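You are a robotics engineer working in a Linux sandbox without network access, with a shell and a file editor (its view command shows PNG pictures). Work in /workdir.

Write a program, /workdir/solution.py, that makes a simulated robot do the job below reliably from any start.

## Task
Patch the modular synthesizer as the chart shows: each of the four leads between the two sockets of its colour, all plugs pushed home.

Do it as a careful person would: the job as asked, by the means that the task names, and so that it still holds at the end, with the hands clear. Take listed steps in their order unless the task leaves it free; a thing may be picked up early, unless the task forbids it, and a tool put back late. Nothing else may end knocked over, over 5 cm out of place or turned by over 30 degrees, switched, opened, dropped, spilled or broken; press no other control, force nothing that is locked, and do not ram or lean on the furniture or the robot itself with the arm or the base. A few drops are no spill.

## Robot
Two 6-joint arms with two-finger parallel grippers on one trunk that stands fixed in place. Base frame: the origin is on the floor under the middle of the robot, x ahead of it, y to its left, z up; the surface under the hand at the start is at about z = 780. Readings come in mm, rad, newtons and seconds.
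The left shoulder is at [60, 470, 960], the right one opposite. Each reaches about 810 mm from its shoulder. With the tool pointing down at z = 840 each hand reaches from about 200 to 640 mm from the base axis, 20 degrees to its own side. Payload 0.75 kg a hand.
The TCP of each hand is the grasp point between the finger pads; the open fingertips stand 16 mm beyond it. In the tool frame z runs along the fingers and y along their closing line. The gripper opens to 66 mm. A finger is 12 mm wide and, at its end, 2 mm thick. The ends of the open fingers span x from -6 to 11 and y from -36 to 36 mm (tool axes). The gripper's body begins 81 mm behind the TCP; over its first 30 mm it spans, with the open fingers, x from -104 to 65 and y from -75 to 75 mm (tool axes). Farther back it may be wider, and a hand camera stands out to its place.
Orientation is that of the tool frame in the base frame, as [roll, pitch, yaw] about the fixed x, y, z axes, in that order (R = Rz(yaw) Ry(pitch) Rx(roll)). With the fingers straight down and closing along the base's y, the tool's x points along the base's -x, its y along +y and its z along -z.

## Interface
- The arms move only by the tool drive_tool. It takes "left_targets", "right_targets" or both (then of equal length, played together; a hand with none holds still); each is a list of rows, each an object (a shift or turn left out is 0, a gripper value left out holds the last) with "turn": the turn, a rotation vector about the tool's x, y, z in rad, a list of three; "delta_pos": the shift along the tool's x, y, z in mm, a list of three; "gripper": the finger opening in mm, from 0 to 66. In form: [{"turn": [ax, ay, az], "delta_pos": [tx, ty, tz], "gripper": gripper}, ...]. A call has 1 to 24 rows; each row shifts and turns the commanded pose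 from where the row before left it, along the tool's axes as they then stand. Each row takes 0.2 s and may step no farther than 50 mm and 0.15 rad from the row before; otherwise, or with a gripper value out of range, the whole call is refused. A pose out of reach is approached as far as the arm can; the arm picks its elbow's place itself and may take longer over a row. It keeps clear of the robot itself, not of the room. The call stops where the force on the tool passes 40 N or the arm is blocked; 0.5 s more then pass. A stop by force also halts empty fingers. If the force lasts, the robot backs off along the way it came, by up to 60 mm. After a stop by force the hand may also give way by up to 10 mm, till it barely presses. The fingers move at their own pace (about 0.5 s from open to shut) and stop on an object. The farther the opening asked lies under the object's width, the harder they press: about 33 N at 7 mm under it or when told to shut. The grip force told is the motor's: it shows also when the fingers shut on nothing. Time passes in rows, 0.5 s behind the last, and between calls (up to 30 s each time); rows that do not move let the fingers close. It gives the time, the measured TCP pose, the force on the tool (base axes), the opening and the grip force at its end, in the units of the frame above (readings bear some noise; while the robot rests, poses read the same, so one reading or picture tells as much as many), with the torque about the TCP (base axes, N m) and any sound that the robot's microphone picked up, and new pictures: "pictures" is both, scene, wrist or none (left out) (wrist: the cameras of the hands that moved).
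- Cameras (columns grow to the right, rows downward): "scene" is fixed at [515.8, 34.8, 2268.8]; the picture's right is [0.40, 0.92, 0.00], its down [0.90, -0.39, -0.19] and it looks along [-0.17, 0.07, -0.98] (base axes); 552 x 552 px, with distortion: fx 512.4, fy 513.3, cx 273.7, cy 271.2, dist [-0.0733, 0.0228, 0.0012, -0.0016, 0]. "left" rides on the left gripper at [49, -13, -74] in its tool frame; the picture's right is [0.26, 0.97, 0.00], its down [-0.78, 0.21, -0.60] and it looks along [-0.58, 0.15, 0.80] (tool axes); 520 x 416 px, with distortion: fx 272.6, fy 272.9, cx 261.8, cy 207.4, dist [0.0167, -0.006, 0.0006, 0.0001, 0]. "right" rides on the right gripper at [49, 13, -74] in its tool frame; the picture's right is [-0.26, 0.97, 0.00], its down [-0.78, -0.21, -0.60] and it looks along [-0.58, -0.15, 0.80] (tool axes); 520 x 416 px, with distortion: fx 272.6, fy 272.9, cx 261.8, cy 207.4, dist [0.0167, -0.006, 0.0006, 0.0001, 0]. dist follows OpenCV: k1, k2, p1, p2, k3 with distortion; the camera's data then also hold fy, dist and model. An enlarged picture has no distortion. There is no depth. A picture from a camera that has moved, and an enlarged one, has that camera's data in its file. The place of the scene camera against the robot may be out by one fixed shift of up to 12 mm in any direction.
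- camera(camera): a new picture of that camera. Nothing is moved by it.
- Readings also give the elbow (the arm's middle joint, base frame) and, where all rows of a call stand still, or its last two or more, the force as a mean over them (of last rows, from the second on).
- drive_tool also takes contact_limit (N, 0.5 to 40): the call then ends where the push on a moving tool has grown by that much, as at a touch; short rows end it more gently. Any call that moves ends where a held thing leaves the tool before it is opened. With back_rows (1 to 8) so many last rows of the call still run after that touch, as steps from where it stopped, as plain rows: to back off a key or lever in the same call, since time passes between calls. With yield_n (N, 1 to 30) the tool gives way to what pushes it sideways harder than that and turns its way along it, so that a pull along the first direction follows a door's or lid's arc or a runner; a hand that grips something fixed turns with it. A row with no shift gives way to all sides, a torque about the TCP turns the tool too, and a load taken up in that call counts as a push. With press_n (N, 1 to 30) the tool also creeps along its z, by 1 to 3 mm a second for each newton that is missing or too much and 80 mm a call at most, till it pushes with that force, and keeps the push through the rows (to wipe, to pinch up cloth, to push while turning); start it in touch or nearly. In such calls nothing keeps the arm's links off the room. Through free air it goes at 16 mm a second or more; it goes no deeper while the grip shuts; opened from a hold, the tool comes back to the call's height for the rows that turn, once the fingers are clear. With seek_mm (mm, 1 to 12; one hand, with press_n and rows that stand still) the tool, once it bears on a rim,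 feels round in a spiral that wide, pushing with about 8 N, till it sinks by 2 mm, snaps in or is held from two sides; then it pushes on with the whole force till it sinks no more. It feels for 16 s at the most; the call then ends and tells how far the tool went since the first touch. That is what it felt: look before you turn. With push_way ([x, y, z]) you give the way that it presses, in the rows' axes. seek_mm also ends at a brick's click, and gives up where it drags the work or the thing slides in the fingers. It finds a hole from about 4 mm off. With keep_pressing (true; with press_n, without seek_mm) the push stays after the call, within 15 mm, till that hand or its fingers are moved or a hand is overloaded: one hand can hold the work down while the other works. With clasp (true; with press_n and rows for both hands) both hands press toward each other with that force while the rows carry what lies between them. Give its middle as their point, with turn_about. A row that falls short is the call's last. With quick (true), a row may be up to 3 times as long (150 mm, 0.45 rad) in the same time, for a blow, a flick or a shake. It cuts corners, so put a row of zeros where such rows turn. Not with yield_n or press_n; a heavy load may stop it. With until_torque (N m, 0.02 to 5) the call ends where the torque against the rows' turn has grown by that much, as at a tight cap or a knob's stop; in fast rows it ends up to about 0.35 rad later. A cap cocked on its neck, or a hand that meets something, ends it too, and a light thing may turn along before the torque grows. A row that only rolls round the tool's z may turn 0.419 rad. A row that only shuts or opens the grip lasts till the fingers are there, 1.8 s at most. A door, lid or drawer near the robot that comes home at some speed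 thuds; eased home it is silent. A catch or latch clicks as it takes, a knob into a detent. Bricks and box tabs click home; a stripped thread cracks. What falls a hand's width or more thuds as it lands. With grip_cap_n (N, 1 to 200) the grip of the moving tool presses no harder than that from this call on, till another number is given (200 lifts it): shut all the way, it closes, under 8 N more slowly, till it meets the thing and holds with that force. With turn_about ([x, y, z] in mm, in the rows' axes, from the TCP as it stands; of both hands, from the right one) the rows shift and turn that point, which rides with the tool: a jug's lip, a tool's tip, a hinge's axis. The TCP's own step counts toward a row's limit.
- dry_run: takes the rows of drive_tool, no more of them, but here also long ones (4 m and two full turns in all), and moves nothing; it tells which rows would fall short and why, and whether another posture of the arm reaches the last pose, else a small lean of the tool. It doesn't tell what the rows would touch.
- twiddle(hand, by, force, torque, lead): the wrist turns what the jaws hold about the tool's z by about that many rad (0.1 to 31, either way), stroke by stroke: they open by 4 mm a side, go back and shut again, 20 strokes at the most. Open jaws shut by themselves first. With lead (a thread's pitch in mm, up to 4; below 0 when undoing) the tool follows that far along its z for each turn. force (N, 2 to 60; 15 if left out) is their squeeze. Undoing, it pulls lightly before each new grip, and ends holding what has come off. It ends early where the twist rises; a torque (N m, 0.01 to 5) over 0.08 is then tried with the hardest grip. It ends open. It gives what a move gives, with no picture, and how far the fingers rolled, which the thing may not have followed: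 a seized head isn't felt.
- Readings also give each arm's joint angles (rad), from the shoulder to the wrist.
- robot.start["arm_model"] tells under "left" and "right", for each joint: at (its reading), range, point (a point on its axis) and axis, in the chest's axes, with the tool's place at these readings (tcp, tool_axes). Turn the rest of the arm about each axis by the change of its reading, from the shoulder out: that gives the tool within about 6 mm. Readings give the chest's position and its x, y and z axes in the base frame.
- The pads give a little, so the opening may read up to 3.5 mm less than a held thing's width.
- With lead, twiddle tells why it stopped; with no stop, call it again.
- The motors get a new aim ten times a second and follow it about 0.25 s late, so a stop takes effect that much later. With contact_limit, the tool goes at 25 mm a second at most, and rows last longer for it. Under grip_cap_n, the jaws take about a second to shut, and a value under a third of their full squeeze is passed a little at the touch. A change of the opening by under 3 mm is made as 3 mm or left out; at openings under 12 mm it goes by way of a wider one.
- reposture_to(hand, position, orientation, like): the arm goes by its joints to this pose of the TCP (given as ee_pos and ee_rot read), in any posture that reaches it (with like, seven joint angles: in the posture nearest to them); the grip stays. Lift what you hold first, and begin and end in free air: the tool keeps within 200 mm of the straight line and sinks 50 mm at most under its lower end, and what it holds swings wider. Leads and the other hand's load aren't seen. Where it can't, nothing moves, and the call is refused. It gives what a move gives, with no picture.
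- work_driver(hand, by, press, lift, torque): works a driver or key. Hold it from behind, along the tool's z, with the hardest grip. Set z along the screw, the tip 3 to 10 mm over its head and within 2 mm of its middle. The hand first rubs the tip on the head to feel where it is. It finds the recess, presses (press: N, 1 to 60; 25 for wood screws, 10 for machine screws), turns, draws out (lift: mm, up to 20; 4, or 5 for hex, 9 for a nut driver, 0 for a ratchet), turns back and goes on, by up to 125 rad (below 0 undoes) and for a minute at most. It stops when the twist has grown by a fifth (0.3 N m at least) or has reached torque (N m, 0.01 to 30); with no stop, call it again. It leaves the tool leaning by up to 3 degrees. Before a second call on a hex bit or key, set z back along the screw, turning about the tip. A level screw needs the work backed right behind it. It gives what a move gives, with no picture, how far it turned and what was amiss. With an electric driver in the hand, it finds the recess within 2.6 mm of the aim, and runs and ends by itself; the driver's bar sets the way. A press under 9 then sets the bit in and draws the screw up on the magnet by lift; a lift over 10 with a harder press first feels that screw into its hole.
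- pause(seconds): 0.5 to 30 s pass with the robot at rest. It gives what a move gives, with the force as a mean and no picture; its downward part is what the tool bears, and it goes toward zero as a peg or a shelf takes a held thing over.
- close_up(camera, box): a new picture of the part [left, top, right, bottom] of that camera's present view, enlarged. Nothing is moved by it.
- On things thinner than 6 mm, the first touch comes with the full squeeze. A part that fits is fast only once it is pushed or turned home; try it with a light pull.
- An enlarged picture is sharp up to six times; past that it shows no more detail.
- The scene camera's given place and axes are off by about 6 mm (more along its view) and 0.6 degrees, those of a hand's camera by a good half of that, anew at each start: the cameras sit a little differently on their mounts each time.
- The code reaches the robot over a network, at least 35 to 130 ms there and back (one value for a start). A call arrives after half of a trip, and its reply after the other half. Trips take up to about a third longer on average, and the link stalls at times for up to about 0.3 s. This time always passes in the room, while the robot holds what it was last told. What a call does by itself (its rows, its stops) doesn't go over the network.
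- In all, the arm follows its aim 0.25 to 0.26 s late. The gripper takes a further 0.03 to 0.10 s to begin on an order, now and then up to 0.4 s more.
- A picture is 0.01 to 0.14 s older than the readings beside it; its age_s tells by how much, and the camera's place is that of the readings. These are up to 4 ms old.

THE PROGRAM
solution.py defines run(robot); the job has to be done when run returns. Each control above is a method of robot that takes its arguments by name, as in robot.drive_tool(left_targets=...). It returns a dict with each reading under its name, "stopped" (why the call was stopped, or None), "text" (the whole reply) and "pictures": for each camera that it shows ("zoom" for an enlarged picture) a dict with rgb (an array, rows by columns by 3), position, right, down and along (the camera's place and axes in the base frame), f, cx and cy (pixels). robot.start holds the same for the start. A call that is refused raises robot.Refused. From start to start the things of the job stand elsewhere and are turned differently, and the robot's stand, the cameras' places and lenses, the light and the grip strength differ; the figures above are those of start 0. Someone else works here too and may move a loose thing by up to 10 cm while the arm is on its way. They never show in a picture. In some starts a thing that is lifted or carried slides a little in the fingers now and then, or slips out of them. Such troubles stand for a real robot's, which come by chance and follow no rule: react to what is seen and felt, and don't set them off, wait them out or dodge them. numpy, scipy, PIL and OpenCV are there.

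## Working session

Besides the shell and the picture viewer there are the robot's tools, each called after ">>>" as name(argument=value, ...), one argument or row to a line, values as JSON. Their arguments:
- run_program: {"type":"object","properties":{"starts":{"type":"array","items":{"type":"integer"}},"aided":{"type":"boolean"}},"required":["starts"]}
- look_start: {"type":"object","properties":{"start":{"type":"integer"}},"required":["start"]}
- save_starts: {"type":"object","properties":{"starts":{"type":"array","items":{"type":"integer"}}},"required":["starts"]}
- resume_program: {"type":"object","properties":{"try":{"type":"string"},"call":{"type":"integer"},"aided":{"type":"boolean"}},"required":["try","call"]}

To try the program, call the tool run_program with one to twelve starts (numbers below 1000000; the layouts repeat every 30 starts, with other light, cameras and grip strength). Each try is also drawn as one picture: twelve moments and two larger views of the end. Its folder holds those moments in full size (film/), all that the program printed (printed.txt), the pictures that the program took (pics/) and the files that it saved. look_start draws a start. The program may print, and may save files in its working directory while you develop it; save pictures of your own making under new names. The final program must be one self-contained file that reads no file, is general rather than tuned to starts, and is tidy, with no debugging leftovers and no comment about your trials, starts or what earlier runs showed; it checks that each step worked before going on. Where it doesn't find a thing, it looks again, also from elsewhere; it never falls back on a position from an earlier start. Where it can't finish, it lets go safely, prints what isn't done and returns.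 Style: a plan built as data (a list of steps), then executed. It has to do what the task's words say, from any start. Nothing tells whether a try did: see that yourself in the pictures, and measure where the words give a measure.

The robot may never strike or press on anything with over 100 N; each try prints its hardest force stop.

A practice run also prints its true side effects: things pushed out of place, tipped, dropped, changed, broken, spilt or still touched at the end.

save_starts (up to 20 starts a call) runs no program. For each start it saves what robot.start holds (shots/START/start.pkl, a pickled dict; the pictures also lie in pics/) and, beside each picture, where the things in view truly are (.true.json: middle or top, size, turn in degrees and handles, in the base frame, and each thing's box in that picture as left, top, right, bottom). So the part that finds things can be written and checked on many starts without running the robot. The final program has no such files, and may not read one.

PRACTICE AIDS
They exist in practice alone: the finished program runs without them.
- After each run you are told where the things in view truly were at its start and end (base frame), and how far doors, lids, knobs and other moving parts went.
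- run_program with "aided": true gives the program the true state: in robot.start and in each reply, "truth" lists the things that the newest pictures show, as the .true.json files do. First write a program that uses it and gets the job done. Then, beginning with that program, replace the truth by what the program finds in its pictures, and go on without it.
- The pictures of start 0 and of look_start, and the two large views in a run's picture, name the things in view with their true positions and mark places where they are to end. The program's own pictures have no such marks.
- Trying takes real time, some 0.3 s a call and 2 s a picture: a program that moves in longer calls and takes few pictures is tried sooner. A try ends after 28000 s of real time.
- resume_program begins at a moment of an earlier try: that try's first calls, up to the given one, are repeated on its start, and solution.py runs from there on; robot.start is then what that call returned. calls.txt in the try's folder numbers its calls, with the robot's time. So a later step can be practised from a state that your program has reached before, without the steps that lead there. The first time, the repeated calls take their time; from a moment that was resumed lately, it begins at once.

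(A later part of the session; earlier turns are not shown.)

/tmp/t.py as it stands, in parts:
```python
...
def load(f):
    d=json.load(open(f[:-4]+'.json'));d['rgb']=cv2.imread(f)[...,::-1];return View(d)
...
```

>>> run_program(
  starts=[260,261,262,263,264,265,266,267,268,269,270,271],
)

```text
start 260: the program ran to its end; ended at 1084 s after 631 calls; force stops 0; side effects: none; picture: runs/060_start260/film.png
truly, at the start (base frame, mm): red patch lead middle [405.0, 287.0, 783.0]; red patch plug middle [354.0, 202.0, 785.0], turned -178.0 degrees; red patch plug middle [395.0, 189.0, 785.0], turned 179.0 degrees; green patch lead middle [513.0, 326.0, 783.0]; green patch plug middle [460.0, 243.0, 785.0], turned 177.0 degrees; green patch plug middle [501.0, 228.0, 785.0], turned 172.0 degrees; yellow patch lead middle [360.0, -337.0, 783.0]; yellow patch plug middle [344.0, -239.0, 785.0], turned -175.0 degrees; yellow patch plug middle [388.0, -243.0, 785.0], turned -173.0 degrees; blue patch lead middle [535.0, -380.0, 783.0]; blue patch plug middle [463.0, -311.0, 785.0], turned -137.0 degrees; blue patch plug middle [500.0, -287.0, 785.0], turned -128.0 degrees; output knob middle [475.0, -145.0, 838.0], turned to -0.0 degrees (shut -135.0, open 135.0); wobble knob middle [490.0, 91.0, 838.0], turned to -0.0 degrees (shut -135.0, open 135.0); envelope knob middle [479.0, -86.0, 838.0], turned to -0.0 degrees (shut -135.0, open 135.0); oscillator knob middle [486.0, 32.0, 838.0], turned to -0.0 degrees (shut -135.0, open 135.0)
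truly, at the end (base frame, mm): red patch lead middle [464.0, 19.0, 910.0]; red patch plug middle [406.0, 23.0, 842.0], turned 97.0 degrees; red patch plug middle [432.0, -10.0, 842.0], turned 179.0 degrees; green patch lead middle [461.0, 40.0, 912.0]; green patch plug middle [439.0, 108.0, 842.0], turned 114.0 degrees; green patch plug middle [402.0, -8.0, 842.0], turned -165.0 degrees; yellow patch lead middle [454.0, -83.0, 924.0]; yellow patch plug middle [425.0, -128.0, 842.0], turned 54.0 degrees; yellow patch plug middle [415.0, -38.0, 842.0], turned -21.0 degrees; blue patch lead middle [440.0, -124.0, 916.0]; blue patch plug middle [395.0, -154.0, 842.0], turned 107.0 degrees; blue patch plug middle [398.0, -95.0, 842.0], turned -29.0 degrees; output knob middle [476.0, -145.0, 838.0], turned to -0.0 degrees (shut -135.0, open 135.0)
truly, parts that move: output knob turns from -135 (shut) to 135 (open) degrees: -0 at the start, -0 to -0 on the way, -0 at the end; wobble knob turns from -135 (shut) to 135 (open) degrees: -0 at the start, -0 to -0 on the way, -0 at the end; envelope knob turns from -135 (shut) to 135 (open) degrees: -0 at the start, -0 to -0 on the way, -0 at the end; oscillator knob turns from -135 (shut) to 135 (open) degrees: -0 at the start, -0 to -0 on the way, -0 at the end; filter knob turns from -135 (shut) to 135 (open) degrees: -0 at the start, -0 to -0 on the way, -0 at the end; step one button slides from 0 (shut) to 3 (open) mm: -0 at the start, -0 to -0 on the way, -0 at the end; step two button slides from 0 (shut) to 3 (open) mm: -0 at the start, -0 to -0 on the way, -0 at the end; step three button slides from 0 (shut) to 3 (open) mm: -0 at the start, -0 to -0 on the way, -0 at the end
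All four leads are patched, and all plugs were seen to be home.

start 261: the program ran to its end; ended at 1563 s after 807 calls; force stops 0; side effects: none; picture: runs/060_start261/film.png
truly, at the start (base frame, mm): red patch lead middle [391.0, 266.0, 783.0]; red patch plug middle [359.0, 172.0, 785.0], turned -166.0 degrees; red patch plug middle [402.0, 168.0, 785.0], turned -168.0 degrees; green patch lead middle [479.0, 242.0, 783.0]; green patch plug middle [499.0, 145.0, 785.0], turned -139.0 degrees; green patch plug middle [539.0, 163.0, 785.0], turned -144.0 degrees; yellow patch lead middle [402.0, -416.0, 783.0]; yellow patch plug middle [372.0, -322.0, 785.0], turned -167.0 degrees; yellow patch plug middle [416.0, -318.0, 785.0], turned -164.0 degrees; blue patch lead middle [481.0, -421.0, 783.0]; blue patch plug middle [486.0, -322.0, 785.0], turned 174.0 degrees; blue patch plug middle [528.0, -334.0, 785.0], turned -177.0 degrees; wobble knob middle [515.0, 23.0, 838.0], turned to -0.0 degrees (shut -135.0, open 135.0); oscillator knob middle [500.0, -34.0, 838.0], turned to -0.0 degrees (shut -135.0, open 135.0); modular synthesizer middle [446.0, -81.0, 806.0], turned -105.0 degrees; filter knob middle [485.0, -91.0, 838.0], turned to -0.0 degrees (shut -135.0, open 135.0)
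truly, at the end (base frame, mm): red patch lead middle [459.0, -31.0, 927.0]; green patch lead middle [449.0, -5.0, 934.0]; yellow patch lead middle [450.0, -136.0, 921.0]; yellow patch plug middle [408.0, -178.0, 842.0], turned 56.0 degrees; blue patch lead middle [413.0, -176.0, 927.0]; blue patch plug middle [373.0, -198.0, 842.0], turned 88.0 degrees; blue patch plug middle [388.0, -141.0, 842.0], turned -23.0 degrees; output knob middle [454.0, -205.0, 838.0], turned to -0.0 degrees (shut -135.0, open 135.0); envelope knob middle [469.0, -148.0, 838.0], turned to -0.0 degrees (shut -135.0, open 135.0)
truly, parts that move: wobble knob turns from -135 (shut) to 135 (open) degrees: -0 at the start, -0 to -0 on the way, -0 at the end; oscillator knob turns from -135 (shut) to 135 (open) degrees: -0 at the start, -0 to -0 on the way, -0 at the end; filter knob turns from -135 (shut) to 135 (open) degrees: -0 at the start, -0 to -0 on the way, -0 at the end; output knob turns from -135 (shut) to 135 (open) degrees: -0 at the start, -0 to -0 on the way, -0 at the end; envelope knob turns from -135 (shut) to 135 (open) degrees: -0 at the start, -0 to -0 on the way, -0 at the end; step five button slides from 0 (shut) to 3 (open) mm: -0 at the start, -0 to -0 on the way, -0 at the end; step four button slides from 0 (shut) to 3 (open) mm: -0 at the start, -0 to -0 on the way, -0 at the end; step one button slides from 0 (shut) to 3 (open) mm: -0 at the start, -0 to -0 on the way, -0 at the end
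patch red oscillator out: the red plug is out of reach
patch green wobble sine: the green plug is out of reach
All four leads are patched, and all plugs were seen to be home.

start 262: the program ran to its end; ended at 1459 s after 913 calls; force stops 0; side effects: none; picture: runs/060_start262/film.png
truly, at the start (base frame, mm): red patch lead middle [259.0, 325.0, 783.0]; red patch plug middle [242.0, 227.0, 785.0], turned -157.0 degrees; red patch plug middle [286.0, 230.0, 785.0], turned -160.0 degrees; green patch lead middle [460.0, 319.0, 783.0]; green patch plug middle [411.0, 233.0, 785.0], turned -180.0 degrees; green patch plug middle [454.0, 220.0, 785.0], turned 175.0 degrees; yellow patch lead middle [284.0, -319.0, 783.0]; yellow patch plug middle [278.0, -221.0, 785.0], turned 179.0 degrees; yellow patch plug middle [322.0, -228.0, 785.0], turned -179.0 degrees; blue patch lead middle [427.0, -322.0, 783.0]; blue patch plug middle [424.0, -223.0, 785.0], turned 179.0 degrees; blue patch plug middle [468.0, -231.0, 785.0], turned -172.0 degrees; output knob middle [390.0, -99.0, 838.0], turned to -0.0 degrees (shut -135.0, open 135.0); envelope knob middle [389.0, -40.0, 838.0], turned to -0.0 degrees (shut -135.0, open 135.0); filter knob middle [387.0, 19.0, 838.0], turned to -0.0 degrees (shut -135.0, open 135.0); modular synthesizer middle [347.0, 18.0, 806.0], turned -89.0 degrees
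truly, at the end (base frame, mm): red patch lead middle [361.0, 71.0, 910.0]; red patch plug middle [306.0, 62.0, 842.0], turned 104.0 degrees; red patch plug middle [335.0, 31.0, 842.0], turned -157.0 degrees; green patch lead middle [337.0, 90.0, 931.0]; green patch plug middle [332.0, 149.0, 842.0], turned 135.0 degrees; green patch plug middle [305.0, 31.0, 842.0], turned -131.0 degrees; yellow patch lead middle [357.0, -40.0, 929.0]; yellow patch plug middle [338.0, -87.0, 842.0], turned 66.0 degrees; yellow patch plug middle [321.0, 2.0, 842.0], turned -22.0 degrees; blue patch lead middle [313.0, -121.0, 862.0]; blue patch plug middle [309.0, -56.0, 842.0], turned -34.0 degrees; wobble knob middle [384.0, 137.0, 838.0], turned to -0.0 degrees (shut -135.0, open 135.0); output knob middle [390.0, -99.0, 838.0], turned to -0.0 degrees (shut -135.0, open 135.0); oscillator knob middle [386.0, 78.0, 838.0], turned to -0.0 degrees (shut -135.0, open 135.0); envelope knob middle [389.0, -40.0, 838.0], turned to -0.0 degrees (shut -135.0, open 135.0); modular synthesizer middle [347.0, 18.0, 806.0], turned -89.0 degrees
truly, parts that move: output knob turns from -135 (shut) to 135 (open) degrees: -0 at the start, -0 to -0 on the way, -0 at the end; envelope knob turns from -135 (shut) to 135 (open) degrees: -0 at the start, -0 to -0 on the way, -0 at the end; filter knob turns from -135 (shut) to 135 (open) degrees: -0 at the start, -0 to -0 on the way, -0 at the end; wobble knob turns from -135 (shut) to 135 (open) degrees: -0 at the start, -0 to -0 on the way, -0 at the end; oscillator knob turns from -135 (shut) to 135 (open) degrees: -0 at the start, -0 to -0 on the way, -0 at the end; step one button slides from 0 (shut) to 3 (open) mm: -0 at the start, -0 to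 -0 on the way, -0 at the end; step two button slides from 0 (shut) to 3 (open) mm: -0 at the start, -0 to -0 on the way, -0 at the end; step three button slides from 0 (shut) to 3 (open) mm: -0 at the start, -0 to -0 on the way, -0 at the end
All four leads are patched, and all plugs were seen to be home.

start 263: the program ran to its end; ended at 1117 s after 662 calls; force stops 0; side effects: none; picture: runs/060_start263/film.png
truly, at the start (base frame, mm): red patch lead middle [353.0, 247.0, 783.0]; red patch plug middle [353.0, 148.0, 785.0], turned -146.0 degrees; red patch plug middle [396.0, 158.0, 785.0], turned -149.0 degrees; green patch lead middle [544.0, 255.0, 783.0]; green patch plug middle [514.0, 161.0, 785.0], turned -168.0 degrees; green patch plug middle [558.0, 157.0, 785.0], turned -173.0 degrees; yellow patch lead middle [405.0, -398.0, 783.0]; yellow patch plug middle [400.0, -299.0, 785.0], turned 179.0 degrees; yellow patch plug middle [443.0, -307.0, 785.0], turned -179.0 degrees; blue patch lead middle [500.0, -419.0, 783.0]; blue patch plug middle [512.0, -320.0, 785.0], turned 171.0 degrees; blue patch plug middle [553.0, -335.0, 785.0], turned 180.0 degrees; output knob middle [520.0, -187.0, 838.0], turned to -0.0 degrees (shut -135.0, open 135.0); envelope knob middle [513.0, -129.0, 838.0], turned to -0.0 degrees (shut -135.0, open 135.0); filter knob middle [507.0, -70.0, 838.0], turned to -0.0 degrees (shut -135.0, open 135.0); modular synthesizer middle [467.0, -74.0, 806.0], turned -84.0 degrees
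truly, at the end (base frame, mm): red patch lead middle [478.0, -25.0, 911.0]; green patch lead middle [456.0, -6.0, 929.0]; green patch plug middle [441.0, 55.0, 842.0], turned 139.0 degrees; yellow patch lead middle [481.0, -133.0, 930.0]; yellow patch plug middle [467.0, -179.0, 842.0], turned 63.0 degrees; blue patch lead middle [452.0, -189.0, 934.0]; blue patch plug middle [442.0, -210.0, 842.0], turned -107.0 degrees; blue patch plug middle [435.0, -151.0, 842.0], turned -24.0 degrees
truly, parts that move: output knob turns from -135 (shut) to 135 (open) degrees: -0 at the start, -0 to -0 on the way, 0 at the end; envelope knob turns from -135 (shut) to 135 (open) degrees: -0 at the start, -0 to -0 on the way, 0 at the end; filter knob turns from -135 (shut) to 135 (open) degrees: -0 at the start, -0 to -0 on the way, 0 at the end; wobble knob turns from -135 (shut) to 135 (open) degrees: -0 at the start, -0 to -0 on the way, 0 at the end; oscillator knob turns from -135 (shut) to 135 (open) degrees: -0 at the start, -0 to -0 on the way, 0 at the end; spare channel fader slides from 0 (shut) to 72 (open) mm: 0 at the start, 0 to 0 on the way, 0 at the end; guitar channel fader slides from 0 (shut) to 72 (open) mm: 0 at the start, 0 to 0 on the way, 0 at the end; keys channel fader slides from 0 (shut) to 72 (open) mm: 0 at the start, 0 to 0 on the way, 0 at the end
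All four leads are patched, and all plugs were seen to be home.

start 264: the program ran to its end; ended at 1345 s after 708 calls; force stops 0; side effects: none; picture: runs/060_start264/film.png
truly, at the start (base frame, mm): red patch lead middle [291.0, 335.0, 783.0]; red patch plug middle [312.0, 238.0, 785.0], turned -141.0 degrees; red patch plug middle [352.0, 257.0, 785.0], turned -139.0 degrees; green patch lead middle [494.0, 353.0, 783.0]; green patch plug middle [441.0, 270.0, 785.0], turned 177.0 degrees; green patch plug middle [483.0, 255.0, 785.0], turned 172.0 degrees; yellow patch lead middle [301.0, -332.0, 783.0]; yellow patch plug middle [331.0, -237.0, 785.0], turned -30.0 degrees; yellow patch plug middle [369.0, -260.0, 785.0], turned 141.0 degrees; blue patch lead middle [514.0, -301.0, 783.0]; blue patch plug middle [475.0, -210.0, 785.0], turned -160.0 degrees; blue patch plug middle [518.0, -202.0, 785.0], turned -151.0 degrees; wobble knob middle [467.0, 135.0, 838.0], turned to -0.0 degrees (shut -135.0, open 135.0); output knob middle [447.0, -100.0, 838.0], turned to -0.0 degrees (shut -135.0, open 135.0); oscillator knob middle [462.0, 76.0, 838.0], turned to -0.0 degrees (shut -135.0, open 135.0); envelope knob middle [452.0, -42.0, 838.0], turned to -0.0 degrees (shut -135.0, open 135.0)
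truly, at the end (base frame, mm): red patch lead middle [433.0, 67.0, 918.0]; red patch plug middle [381.0, 69.0, 842.0], turned 115.0 degrees; red patch plug middle [406.0, 35.0, 842.0], turned -158.0 degrees; green patch lead middle [432.0, 88.0, 918.0]; green patch plug middle [416.0, 153.0, 842.0], turned 122.0 degrees; green patch plug middle [376.0, 38.0, 842.0], turned -165.0 degrees; yellow patch lead middle [419.0, -38.0, 930.0]; yellow patch plug middle [396.0, -82.0, 842.0], turned 62.0 degrees; yellow patch plug middle [389.0, 8.0, 842.0], turned -10.0 degrees; blue patch lead middle [366.0, -83.0, 937.0]; blue patch plug middle [366.0, -108.0, 842.0], turned -102.0 degrees; blue patch plug middle [371.0, -49.0, 842.0], turned -26.0 degrees; output knob middle [447.0, -100.0, 838.0], turned to 0.0 degrees (shut -135.0, open 135.0); wobble knob middle [467.0, 135.0, 838.0], turned to 0.0 degrees (shut -135.0, open 135.0)
truly, parts that move: wobble knob turns from -135 (shut) to 135 (open) degrees: -0 at the start, -0 to -0 on the way, 0 at the end; output knob turns from -135 (shut) to 135 (open) degrees: -0 at the start, -0 to -0 on the way, 0 at the end; oscillator knob turns from -135 (shut) to 135 (open) degrees: -0 at the start, -0 to -0 on the way, 0 at the end; envelope knob turns from -135 (shut) to 135 (open) degrees: -0 at the start, -0 to -0 on the way, 0 at the end; filter knob turns from -135 (shut) to 135 (open) degrees: -0 at the start, -0 to -0 on the way, 0 at the end; step four button slides from 0 (shut) to 3 (open) mm: -0 at the start, -0 to -0 on the way, -0 at the end; step three button slides from 0 (shut) to 3 (open) mm: -0 at the start, -0 to -0 on the way, -0 at the end; drums channel fader slides from 0 (shut) to 72 (open) mm: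 0 at the start, 0 to 0 on the way, 0 at the end
All four leads are patched, and all plugs were seen to be home.

start 265: the program ran to its end; ended at 1187 s after 752 calls; force stops 0; side effects: none; picture: runs/060_start265/film.png
truly, at the start (base frame, mm): red patch lead middle [288.0, 366.0, 783.0]; red patch plug middle [326.0, 275.0, 785.0], turned -137.0 degrees; red patch plug middle [362.0, 301.0, 785.0], turned -137.0 degrees; green patch lead middle [443.0, 410.0, 783.0]; green patch plug middle [424.0, 312.0, 785.0], turned -161.0 degrees; green patch plug middle [468.0, 314.0, 785.0], turned -167.0 degrees; yellow patch lead middle [322.0, -281.0, 783.0]; yellow patch plug middle [307.0, -183.0, 785.0], turned -175.0 degrees; yellow patch plug middle [351.0, -186.0, 785.0], turned -173.0 degrees; blue patch lead middle [464.0, -291.0, 783.0]; blue patch plug middle [442.0, -194.0, 785.0], turned -140.0 degrees; blue patch plug middle [486.0, -194.0, 785.0], turned -131.0 degrees; wobble knob middle [477.0, 184.0, 838.0], turned to -0.0 degrees (shut -135.0, open 135.0); oscillator knob middle [475.0, 125.0, 838.0], turned to -0.0 degrees (shut -135.0, open 135.0); filter knob middle [474.0, 66.0, 838.0], turned to -0.0 degrees (shut -135.0, open 135.0); modular synthesizer middle [434.0, 67.0, 806.0], turned -91.0 degrees
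truly, at the end (base frame, mm): red patch lead middle [443.0, 116.0, 922.0]; red patch plug middle [395.0, 113.0, 842.0], turned 132.0 degrees; green patch lead middle [437.0, 139.0, 926.0]; green patch plug middle [425.0, 199.0, 842.0], turned 152.0 degrees; yellow patch lead middle [440.0, 9.0, 930.0]; yellow patch plug middle [419.0, -37.0, 842.0], turned 65.0 degrees; yellow patch plug middle [407.0, 53.0, 842.0], turned 2.0 degrees; blue patch lead middle [424.0, -33.0, 927.0]; blue patch plug middle [391.0, -64.0, 842.0], turned 100.0 degrees; blue patch plug middle [392.0, -5.0, 842.0], turned -13.0 degrees; wobble knob middle [477.0, 184.0, 838.0], turned to -0.0 degrees (shut -135.0, open 135.0)
truly, parts that move: wobble knob turns from -135 (shut) to 135 (open) degrees: -0 at the start, -0 to -0 on the way, -0 at the end; oscillator knob turns from -135 (shut) to 135 (open) degrees: -0 at the start, -0 to -0 on the way, -0 at the end; filter knob turns from -135 (shut) to 135 (open) degrees: -0 at the start, -0 to -0 on the way, -0 at the end; output knob turns from -135 (shut) to 135 (open) degrees: -0 at the start, -0 to -0 on the way, -0 at the end; envelope knob turns from -135 (shut) to 135 (open) degrees: -0 at the start, -0 to -0 on the way, -0 at the end; step four button slides from 0 (shut) to 3 (open) mm: -0 at the start, -0 to -0 on the way, -0 at the end; step three button slides from 0 (shut) to 3 (open) mm: -0 at the start, -0 to -0 on the way, -0 at the end; drums channel fader slides from 0 (shut) to 72 (open) mm: 0 at the start, 0 to 0 on the way, 0 at the end
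All four leads are patched, and all plugs were seen to be home.

start 266: the program ran to its end; ended at 1253 s after 686 calls; force stops 0; side effects: none; picture: runs/060_start266/film.png
truly, at the start (base frame, mm): red patch lead middle [467.0, 298.0, 783.0]; red patch plug middle [432.0, 205.0, 785.0], turned -168.0 degrees; red patch plug middle [475.0, 199.0, 785.0], turned -170.0 degrees; green patch lead middle [597.0, 282.0, 783.0]; green patch plug middle [564.0, 189.0, 785.0], turned -169.0 degrees; green patch plug middle [608.0, 184.0, 785.0], turned -175.0 degrees; yellow patch lead middle [446.0, -386.0, 783.0]; yellow patch plug middle [453.0, -287.0, 785.0], turned -27.0 degrees; yellow patch plug middle [495.0, -300.0, 785.0], turned 164.0 degrees; blue patch lead middle [570.0, -343.0, 783.0]; blue patch plug middle [536.0, -250.0, 785.0], turned -163.0 degrees; blue patch plug middle [579.0, -244.0, 785.0], turned -154.0 degrees; output knob middle [518.0, -146.0, 838.0], turned to -0.0 degrees (shut -135.0, open 135.0); envelope knob middle [519.0, -87.0, 838.0], turned to -0.0 degrees (shut -135.0, open 135.0); wobble knob middle [522.0, 90.0, 838.0], turned to -0.0 degrees (shut -135.0, open 135.0); modular synthesizer middle [480.0, -28.0, 806.0], turned -91.0 degrees
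truly, at the end (base frame, mm): red patch lead middle [494.0, 21.0, 916.0]; red patch plug middle [441.0, 18.0, 842.0], turned 117.0 degrees; red patch plug middle [468.0, -13.0, 842.0], turned -179.0 degrees; green patch lead middle [481.0, 42.0, 927.0]; green patch plug middle [470.0, 105.0, 842.0], turned 129.0 degrees; green patch plug middle [438.0, -13.0, 842.0], turned -176.0 degrees; yellow patch lead middle [490.0, -85.0, 928.0]; yellow patch plug middle [467.0, -131.0, 842.0], turned 65.0 degrees; blue patch lead middle [391.0, -130.0, 886.0]; blue patch plug middle [438.0, -159.0, 842.0], turned 174.0 degrees; blue patch plug middle [439.0, -100.0, 842.0], turned -28.0 degrees
truly, parts that move: output knob turns from -135 (shut) to 135 (open) degrees: -0 at the start, -0 to -0 on the way, 0 at the end; envelope knob turns from -135 (shut) to 135 (open) degrees: -0 at the start, -0 to -0 on the way, 0 at the end; wobble knob turns from -135 (shut) to 135 (open) degrees: -0 at the start, -0 to -0 on the way, 0 at the end; filter knob turns from -135 (shut) to 135 (open) degrees: -0 at the start, -0 to -0 on the way, 0 at the end; oscillator knob turns from -135 (shut) to 135 (open) degrees: -0 at the start, -0 to -0 on the way, 0 at the end; step one button slides from 0 (shut) to 3 (open) mm: -0 at the start, -0 to -0 on the way, -0 at the end; step two button slides from 0 (shut) to 3 (open) mm: -0 at the start, -0 to -0 on the way, -0 at the end; cable test button slides from 0 (shut) to 3 (open) mm: -0 at the start, -0 to -0 on the way, -0 at the end
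patch blue output level: stopped in row 11 (right hand): the force on the tool changed by as much as was asked; the commanded pose now lies on the row's line, as far along as the tool got
All four leads are patched, and all plugs were seen to be home.

start 267: the program ran to its end; ended at 1421 s after 812 calls; force stops 0; side effects: none; picture: runs/060_start267/film.png
truly, at the start (base frame, mm): red patch lead middle [475.0, 389.0, 783.0]; red patch plug middle [448.0, 293.0, 785.0], turned -162.0 degrees; red patch plug middle [492.0, 291.0, 785.0], turned -165.0 degrees; green patch lead middle [589.0, 377.0, 783.0]; green patch plug middle [559.0, 283.0, 785.0], turned -168.0 degrees; green patch plug middle [603.0, 279.0, 785.0], turned -173.0 degrees; yellow patch lead middle [400.0, -335.0, 783.0]; yellow patch plug middle [417.0, -238.0, 785.0], turned -31.0 degrees; yellow patch plug middle [457.0, -255.0, 785.0], turned 130.0 degrees; blue patch lead middle [503.0, -299.0, 783.0]; blue patch plug middle [533.0, -205.0, 785.0], turned 159.0 degrees; blue patch plug middle [571.0, -227.0, 785.0], turned 168.0 degrees; wobble knob middle [509.0, 136.0, 838.0], turned to -0.0 degrees (shut -135.0, open 135.0); oscillator knob middle [513.0, 77.0, 838.0], turned to -0.0 degrees (shut -135.0, open 135.0); modular synthesizer middle [477.0, 15.0, 806.0], turned -86.0 degrees; filter knob middle [517.0, 18.0, 838.0], turned to -0.0 degrees (shut -135.0, open 135.0)
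truly, at the end (base frame, mm): red patch lead middle [490.0, 60.0, 916.0]; red patch plug middle [464.0, 29.0, 842.0], turned -178.0 degrees; green patch lead middle [485.0, 82.0, 916.0]; yellow patch lead middle [487.0, -43.0, 931.0]; yellow patch plug middle [473.0, -89.0, 842.0], turned 62.0 degrees; yellow patch plug middle [452.0, -1.0, 842.0], turned 2.0 degrees; blue patch lead middle [457.0, -99.0, 935.0]; blue patch plug middle [447.0, -119.0, 842.0], turned -62.0 degrees; blue patch plug middle [443.0, -60.0, 842.0], turned -23.0 degrees
truly, parts that move: wobble knob turns from -135 (shut) to 135 (open) degrees: -0 at the start, -0 to -0 on the way, -0 at the end; oscillator knob turns from -135 (shut) to 135 (open) degrees: -0 at the start, -0 to -0 on the way, -0 at the end; filter knob turns from -135 (shut) to 135 (open) degrees: -0 at the start, -0 to -0 on the way, -0 at the end; output knob turns from -135 (shut) to 135 (open) degrees: -0 at the start, -0 to -0 on the way, -0 at the end; envelope knob turns from -135 (shut) to 135 (open) degrees: -0 at the start, -0 to -0 on the way, -0 at the end; spare channel fader slides from 0 (shut) to 72 (open) mm: 0 at the start, 0 to 0 on the way, 0 at the end; master fader slides from 0 (shut) to 72 (open) mm: 0 at the start, 0 to 0 on the way, 0 at the end; guitar channel fader slides from 0 (shut) to 72 (open) mm: 0 at the start, 0 to 0 on the way, 0 at the end
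All four leads are patched, and all plugs were seen to be home.

start 268: the program ran to its end; ended at 1249 s after 712 calls; force stops 0; side effects: none; picture: runs/060_start268/film.png
truly, at the start (base frame, mm): red patch lead middle [315.0, 335.0, 783.0]; red patch plug middle [297.0, 237.0, 785.0], turned -157.0 degrees; red patch plug middle [341.0, 240.0, 785.0], turned -160.0 degrees; green patch lead middle [502.0, 366.0, 783.0]; green patch plug middle [453.0, 279.0, 785.0], turned -180.0 degrees; green patch plug middle [495.0, 267.0, 785.0], turned 175.0 degrees; yellow patch lead middle [380.0, -313.0, 783.0]; yellow patch plug middle [349.0, -218.0, 785.0], turned -167.0 degrees; yellow patch plug middle [393.0, -215.0, 785.0], turned -164.0 degrees; blue patch lead middle [489.0, -331.0, 783.0]; blue patch plug middle [441.0, -244.0, 785.0], turned -126.0 degrees; blue patch plug middle [483.0, -232.0, 785.0], turned -145.0 degrees; wobble knob middle [455.0, 128.0, 838.0], turned to -0.0 degrees (shut -135.0, open 135.0); oscillator knob middle [454.0, 69.0, 838.0], turned to -0.0 degrees (shut -135.0, open 135.0); filter knob middle [453.0, 10.0, 838.0], turned to -0.0 degrees (shut -135.0, open 135.0); modular synthesizer middle [413.0, 11.0, 806.0], turned -91.0 degrees
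truly, at the end (base frame, mm): red patch lead middle [427.0, 56.0, 917.0]; red patch plug middle [374.0, 56.0, 842.0], turned 102.0 degrees; red patch plug middle [401.0, 25.0, 842.0], turned -159.0 degrees; green patch lead middle [424.0, 79.0, 919.0]; green patch plug middle [403.0, 143.0, 842.0], turned 130.0 degrees; green patch plug middle [371.0, 25.0, 842.0], turned -157.0 degrees; yellow patch lead middle [426.0, -44.0, 925.0]; blue patch lead middle [415.0, -91.0, 917.0]; blue patch plug middle [372.0, -121.0, 842.0], turned 93.0 degrees; output knob middle [452.0, -108.0, 838.0], turned to -0.0 degrees (shut -135.0, open 135.0); wobble knob middle [455.0, 128.0, 838.0], turned to -0.0 degrees (shut -135.0, open 135.0); envelope knob middle [453.0, -49.0, 838.0], turned to -0.0 degrees (shut -135.0, open 135.0)
truly, parts that move: wobble knob turns from -135 (shut) to 135 (open) degrees: -0 at the start, -0 to -0 on the way, -0 at the end; oscillator knob turns from -135 (shut) to 135 (open) degrees: -0 at the start, -0 to -0 on the way, -0 at the end; filter knob turns from -135 (shut) to 135 (open) degrees: -0 at the start, -0 to -0 on the way, -0 at the end; output knob turns from -135 (shut) to 135 (open) degrees: -0 at the start, -0 to -0 on the way, -0 at the end; envelope knob turns from -135 (shut) to 135 (open) degrees: -0 at the start, -0 to -0 on the way, -0 at the end; step five button slides from 0 (shut) to 3 (open) mm: -0 at the start, -0 to -0 on the way, -0 at the end; tape channel fader slides from 0 (shut) to 72 (open) mm: 0 at the start, 0 to 0 on the way, 0 at the end; step one button slides from 0 (shut) to 3 (open) mm: -0 at the start, -0 to -0 on the way, -0 at the end
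All four leads are patched, and all plugs were seen to be home.

start 269: the program ran to its end; ended at 1612 s after 820 calls; force stops 0; side effects: none; picture: runs/060_start269/film.png
truly, at the start (base frame, mm): red patch lead middle [335.0, 388.0, 783.0]; red patch plug middle [259.0, 324.0, 785.0], turned 164.0 degrees; red patch plug middle [295.0, 298.0, 785.0], turned 161.0 degrees; green patch lead middle [411.0, 411.0, 783.0]; green patch plug middle [388.0, 314.0, 785.0], turned -164.0 degrees; green patch plug middle [432.0, 314.0, 785.0], turned -169.0 degrees; yellow patch lead middle [252.0, -244.0, 783.0]; yellow patch plug middle [243.0, -146.0, 785.0], turned -179.0 degrees; yellow patch plug middle [286.0, -152.0, 785.0], turned -177.0 degrees; blue patch lead middle [391.0, -278.0, 783.0]; blue patch plug middle [347.0, -189.0, 785.0], turned -119.0 degrees; blue patch plug middle [390.0, -179.0, 785.0], turned -148.0 degrees; output knob middle [393.0, -37.0, 838.0], turned to -0.0 degrees (shut -135.0, open 135.0); wobble knob middle [370.0, 198.0, 838.0], turned to -0.0 degrees (shut -135.0, open 135.0); envelope knob middle [387.0, 21.0, 838.0], turned to -0.0 degrees (shut -135.0, open 135.0); filter knob middle [381.0, 80.0, 838.0], turned to -0.0 degrees (shut -135.0, open 135.0)
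truly, at the end (base frame, mm): red patch lead middle [359.0, 122.0, 901.0]; red patch plug middle [298.0, 117.0, 842.0], turned 88.0 degrees; red patch plug middle [328.0, 89.0, 842.0], turned 179.0 degrees; green patch lead middle [334.0, 148.0, 926.0]; green patch plug middle [317.0, 207.0, 842.0], turned 154.0 degrees; green patch plug middle [299.0, 86.0, 842.0], turned -109.0 degrees; yellow patch lead middle [355.0, 19.0, 929.0]; yellow patch plug middle [340.0, -28.0, 842.0], turned 76.0 degrees; blue patch lead middle [352.0, -26.0, 919.0]; blue patch plug middle [314.0, -59.0, 842.0], turned 125.0 degrees; blue patch plug middle [309.0, 0.0, 842.0], turned -35.0 degrees; wobble knob middle [370.0, 198.0, 838.0], turned to -0.0 degrees (shut -135.0, open 135.0)
truly, parts that move: output knob turns from -135 (shut) to 135 (open) degrees: -0 at the start, -0 to -0 on the way, -0 at the end; wobble knob turns from -135 (shut) to 135 (open) degrees: -0 at the start, -0 to -0 on the way, -0 at the end; envelope knob turns from -135 (shut) to 135 (open) degrees: -0 at the start, -0 to -0 on the way, -0 at the end; filter knob turns from -135 (shut) to 135 (open) degrees: -0 at the start, -0 to -0 on the way, -0 at the end; drums channel fader slides from 0 (shut) to 72 (open) mm: 0 at the start, 0 to 0 on the way, 0 at the end; oscillator knob turns from -135 (shut) to 135 (open) degrees: -0 at the start, -0 to -0 on the way, -0 at the end; spare channel fader slides from 0 (shut) to 72 (open) mm: 0 at the start, 0 to 0 on the way, 0 at the end; guitar channel fader slides from 0 (shut) to 72 (open) mm: 0 at the start, 0 to 0 on the way, 0 at the end
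All four leads are patched, and all plugs were seen to be home.

start 270: the program ran to its end; ended at 1563 s after 870 calls; force stops 0; side effects: none; picture: runs/060_start270/film.png
truly, at the start (base frame, mm): red patch lead middle [263.0, 360.0, 783.0]; red patch plug middle [289.0, 265.0, 785.0], turned -131.0 degrees; red patch plug middle [328.0, 286.0, 785.0], turned -134.0 degrees; green patch lead middle [407.0, 354.0, 783.0]; green patch plug middle [386.0, 257.0, 785.0], turned -163.0 degrees; green patch plug middle [430.0, 257.0, 785.0], turned -168.0 degrees; yellow patch lead middle [250.0, -332.0, 783.0]; yellow patch plug middle [251.0, -233.0, 785.0], turned 175.0 degrees; yellow patch plug middle [294.0, -243.0, 785.0], turned -147.0 degrees; blue patch lead middle [426.0, -301.0, 783.0]; blue patch plug middle [393.0, -207.0, 785.0], turned -163.0 degrees; blue patch plug middle [437.0, -202.0, 785.0], turned -154.0 degrees; wobble knob middle [400.0, 148.0, 838.0], turned to -0.0 degrees (shut -135.0, open 135.0); output knob middle [412.0, -88.0, 838.0], turned to -0.0 degrees (shut -135.0, open 135.0); oscillator knob middle [403.0, 89.0, 838.0], turned to -0.0 degrees (shut -135.0, open 135.0); envelope knob middle [409.0, -29.0, 838.0], turned to -0.0 degrees (shut -135.0, open 135.0)
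truly, at the end (base frame, mm): red patch lead middle [376.0, 78.0, 916.0]; red patch plug middle [324.0, 71.0, 842.0], turned 129.0 degrees; red patch plug middle [353.0, 41.0, 842.0], turned -179.0 degrees; green patch lead middle [362.0, 99.0, 927.0]; green patch plug middle [347.0, 159.0, 842.0], turned 148.0 degrees; green patch plug middle [323.0, 40.0, 842.0], turned -143.0 degrees; yellow patch lead middle [377.0, -30.0, 929.0]; yellow patch plug middle [359.0, -77.0, 842.0], turned 64.0 degrees; yellow patch plug middle [340.0, 12.0, 842.0], turned -11.0 degrees; blue patch lead middle [356.0, -77.0, 933.0]; blue patch plug middle [333.0, -106.0, 842.0], turned 78.0 degrees; blue patch plug middle [330.0, -47.0, 842.0], turned -25.0 degrees
truly, parts that move: wobble knob turns from -135 (shut) to 135 (open) degrees: -0 at the start, -0 to -0 on the way, -0 at the end; output knob turns from -135 (shut) to 135 (open) degrees: -0 at the start, -0 to -0 on the way, -0 at the end; oscillator knob turns from -135 (shut) to 135 (open) degrees: -0 at the start, -0 to -0 on the way, -0 at the end; envelope knob turns from -135 (shut) to 135 (open) degrees: -0 at the start, -0 to -0 on the way, -0 at the end; filter knob turns from -135 (shut) to 135 (open) degrees: -0 at the start, -0 to -0 on the way, -0 at the end; drums channel fader slides from 0 (shut) to 72 (open) mm: 0 at the start, 0 to 0 on the way, 0 at the end; spare channel fader slides from 0 (shut) to 72 (open) mm: 0 at the start, 0 to 0 on the way, 0 at the end; master fader slides from 0 (shut) to 72 (open) mm: 0 at the start, 0 to 0 on the way, 0 at the end
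patch green filter sweep: the plug is not in the fingers
patch green filter sweep: the plug is not in the fingers
All four leads are patched, and all plugs were seen to be home.

start 271: the program ran to its end; ended at 1226 s after 791 calls; force stops 0; side effects: none; picture: runs/060_start271/film.png
truly, at the start (base frame, mm): red patch lead middle [382.0, 431.0, 783.0]; red patch plug middle [334.0, 344.0, 785.0], turned -175.0 degrees; red patch plug middle [377.0, 332.0, 785.0], turned -178.0 degrees; green patch lead middle [517.0, 417.0, 783.0]; green patch plug middle [459.0, 337.0, 785.0], turned 174.0 degrees; green patch plug middle [499.0, 320.0, 785.0], turned 168.0 degrees; yellow patch lead middle [337.0, -271.0, 783.0]; yellow patch plug middle [294.0, -182.0, 785.0], turned -159.0 degrees; yellow patch plug middle [337.0, -172.0, 785.0], turned -156.0 degrees; blue patch lead middle [490.0, -241.0, 783.0]; blue patch plug middle [438.0, -156.0, 785.0], turned -152.0 degrees; blue patch plug middle [480.0, -142.0, 785.0], turned -142.0 degrees; wobble knob middle [451.0, 195.0, 838.0], turned to -0.0 degrees (shut -135.0, open 135.0); oscillator knob middle [448.0, 136.0, 838.0], turned to -0.0 degrees (shut -135.0, open 135.0); filter knob middle [445.0, 77.0, 838.0], turned to -0.0 degrees (shut -135.0, open 135.0); modular synthesizer middle [405.0, 79.0, 806.0], turned -93.0 degrees
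truly, at the end (base frame, mm): red patch lead middle [426.0, 123.0, 910.0]; red patch plug middle [367.0, 126.0, 842.0], turned 99.0 degrees; red patch plug middle [394.0, 93.0, 842.0], turned 179.0 degrees; green patch lead middle [423.0, 145.0, 912.0]; green patch plug middle [399.0, 211.0, 842.0], turned 130.0 degrees; green patch plug middle [364.0, 95.0, 842.0], turned -155.0 degrees; yellow patch lead middle [416.0, 22.0, 926.0]; blue patch lead middle [383.0, -24.0, 934.0]; wobble knob middle [451.0, 195.0, 838.0], turned to -0.0 degrees (shut -135.0, open 135.0); oscillator knob middle [448.0, 136.0, 838.0], turned to -0.0 degrees (shut -135.0, open 135.0); modular synthesizer middle [405.0, 79.0, 806.0], turned -93.0 degrees; filter knob middle [445.0, 77.0, 838.0], turned to -0.0 degrees (shut -135.0, open 135.0)
truly, parts that move: wobble knob turns from -135 (shut) to 135 (open) degrees: -0 at the start, -0 to -0 on the way, -0 at the end; oscillator knob turns from -135 (shut) to 135 (open) degrees: -0 at the start, -0 to -0 on the way, -0 at the end; filter knob turns from -135 (shut) to 135 (open) degrees: -0 at the start, -0 to -0 on the way, -0 at the end; output knob turns from -135 (shut) to 135 (open) degrees: -0 at the start, -0 to -0 on the way, -0 at the end; envelope knob turns from -135 (shut) to 135 (open) degrees: -0 at the start, -0 to -0 on the way, -0 at the end; spare channel fader slides from 0 (shut) to 72 (open) mm: 0 at the start, 0 to 0 on the way, 0 at the end; guitar channel fader slides from 0 (shut) to 72 (open) mm: 0 at the start, 0 to 0 on the way, 0 at the end; master fader slides from 0 (shut) to 72 (open) mm: 0 at the start, 0 to 0 on the way, 0 at the end
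All four leads are patched, and all plugs were seen to be home.
```

```bash
cd /workdir; cat w/mont.py; ls runs/060_start261/film; for s in 261 262 263 265 266 267 268 269 271; do ls runs/060_start$s/pics/*.png | sort -t/ -k4 -V | tail -14 | xargs -n1 basename | tr '\n' ' '; echo; done; tail -3 runs/060_start261/calls.txt | cut -c1-200
```

```text
import cv2,numpy as np,sys
# usage: mont.py out cols scale files...
out,cols,sc=sys.argv[1],int(sys.argv[2]),float(sys.argv[3])
fs=sys.argv[4:]
ims=[]
for f in fs:
    i=cv2.imread(f)
    i=cv2.resize(i,None,fx=sc,fy=sc,interpolation=cv2.INTER_AREA if sc<1 else cv2.INTER_CUBIC)
    cv2.putText(i,f.split('/')[-1][:-4],(3,14),0,0.45,(0,255,255),1)
    ims.append(i)
H=max(i.shape[0] for i in ims);W=max(i.shape[1] for i in ims)
ims=[cv2.copyMakeBorder(i,0,H-i.shape[0],0,W-i.shape[1],0) for i in ims]
while len(ims)%cols: ims.append(ims[0]*0)
cv2.imwrite(out,np.vstack([np.hstack(ims[k:k+cols]) for k in range(0,len(ims),cols)]))
00_0s.png
01_49s.png
02_125s.png
03_206s.png
04_335s.png
05_489s.png
06_724s.png
07_830s.png
08_1002s.png
09_1136s.png
10_1360s.png
11_1563s.png
839_zoom.png 840_zoom.png 841_zoom.png 842_zoom.png 843_zoom.png 844_zoom.png 845_zoom.png 848_zoom.png 849_zoom.png 850_zoom.png 851_zoom.png 852_zoom.png 853_zoom.png 854_zoom.png 
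946_zoom.png 947_zoom.png 948_zoom.png 949_zoom.png 952_zoom.png 953_zoom.png 954_zoom.png 955_zoom.png 956_zoom.png 957_zoom.png 958_zoom.png 961_zoom.png 962_zoom.png 963_zoom.png 
690_zoom.png 691_zoom.png 692_zoom.png 694_zoom.png 695_zoom.png 696_zoom.png 697_zoom.png 698_zoom.png 701_zoom.png 702_zoom.png 703_zoom.png 706_zoom.png 707_zoom.png 708_zoom.png 
781_zoom.png 782_zoom.png 783_zoom.png 784_zoom.png 787_zoom.png 788_zoom.png 789_zoom.png 790_zoom.png 791_zoom.png 792_zoom.png 793_zoom.png 796_zoom.png 797_zoom.png 798_zoom.png 
716_zoom.png 717_zoom.png 718_zoom.png 719_zoom.png 722_zoom.png 723_zoom.png 724_zoom.png 725_zoom.png 726_zoom.png 727_zoom.png 728_zoom.png 731_zoom.png 732_zoom.png 733_zoom.png 
845_zoom.png 846_zoom.png 849_zoom.png 850_zoom.png 851_zoom.png 852_zoom.png 853_zoom.png 854_zoom.png 855_zoom.png 856_zoom.png 857_zoom.png 860_zoom.png 861_zoom.png 862_zoom.png 
741_zoom.png 742_zoom.png 746_zoom.png 747_zoom.png 748_zoom.png 749_zoom.png 750_zoom.png 751_zoom.png 752_zoom.png 753_zoom.png 755_zoom.png 759_zoom.png 760_zoom.png 761_zoom.png 
849_zoom.png 850_zoom.png 851_zoom.png 855_zoom.png 856_zoom.png 857_zoom.png 858_zoom.png 859_zoom.png 863_zoom.png 864_zoom.png 865_zoom.png 868_zoom.png 869_zoom.png 870_zoom.png 
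822_zoom.png 823_zoom.png 824_zoom.png 825_zoom.png 826_zoom.png 827_zoom.png 828_zoom.png 829_zoom.png 830_zoom.png 833_zoom.png 834_zoom.png 835_zoom.png 836_zoom.png 837_zoom.png 
805 1556.0 s close_up
806 1561.9 s drive_tool
807 1562.8 s drive_tool
```

View /workdir/runs/060_start261/film.png

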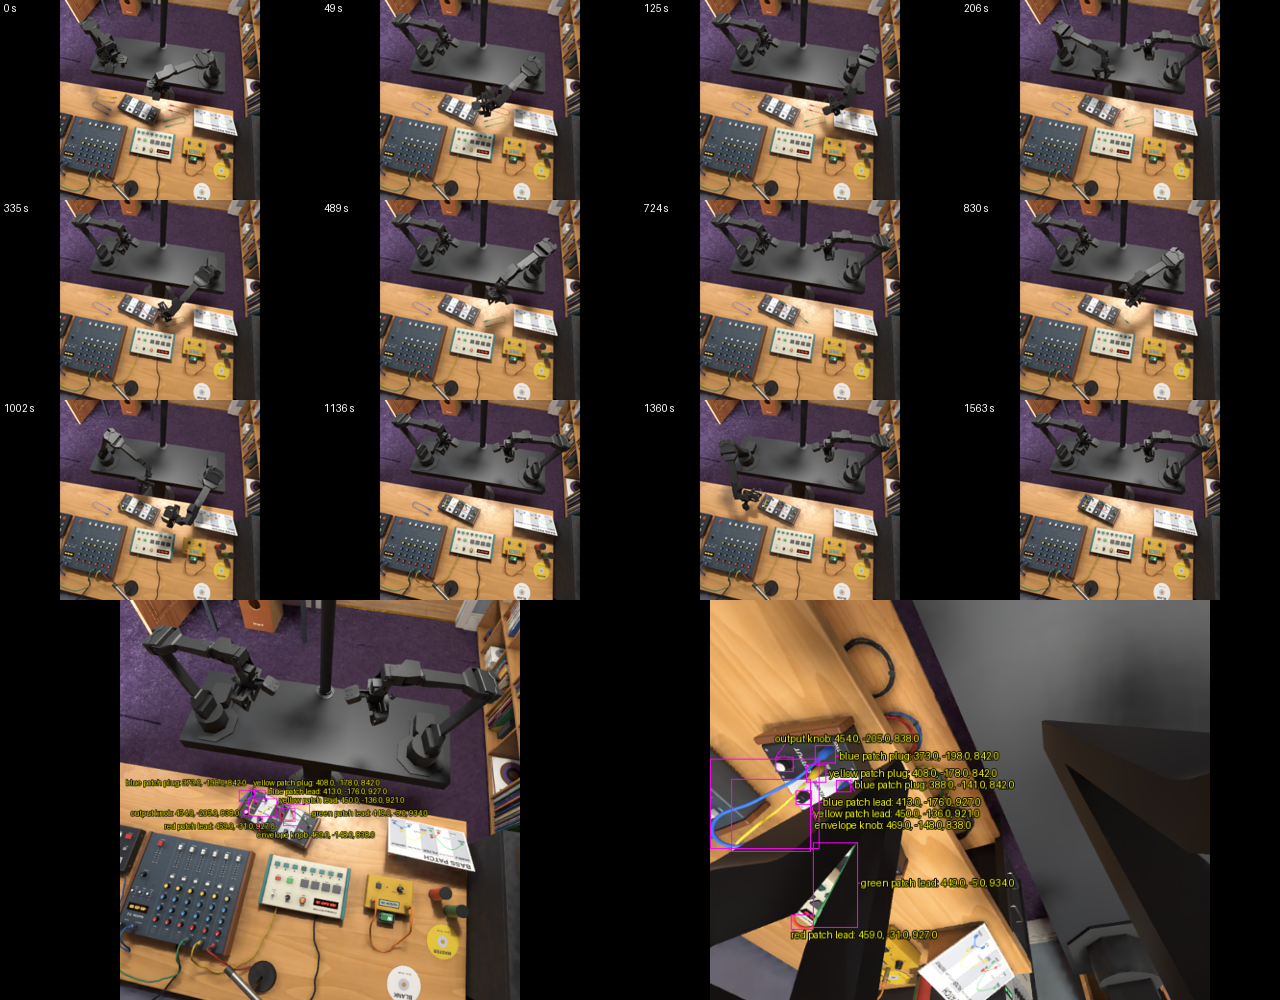

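```bash
cd /tmp; cat > /workdir/w/fin.py <<'E'
import sys,glob,json,os,cv2,numpy as np
rows=[]
for s in sys.argv[2:]:
    fs=sorted(glob.glob(f'/workdir/runs/060_start{s}/pics/*.png'),key=lambda f:int(os.path.basename(f).split('_')[0]))
    js=[json.load(open(f[:-3]+'json')) for f in fs[-60:]];fs=fs[-60:]
    last=max(k for k,j in enumerate(js) if j['position'][2]>1800)
    pick=[k for k in range(last+2,len(fs)) if js[k]['position']==js[k-1]['position'] and js[k]['f']>1.8*js[k-1]['f']]
    ims=[]
    for k in pick[-11:]:
        i=cv2.imread(fs[k]);h,w=i.shape[:2];i=cv2.resize(i[h//2-150:h//2+170,w//2-100:w//2+100],(140,224),interpolation=cv2.INTER_AREA)
        cv2.putText(i,f'{s}',(3,14),0,0.45,(0,255,255),1);ims.append(i)
    print(s,len(pick))
    rows.append(np.hstack(ims+[ims[0]*0]*(11-len(ims))))
cv2.imwrite(sys.argv[1],np.vstack(rows))
E
python /workdir/w/fin.py /tmp/a.png 261 262 263 265 266; python /workdir/w/fin.py /tmp/b.png 267 268 269 271
```

```text
261 7
262 7
263 7
265 9
266 6
267 8
268 10
269 4
271 10
```

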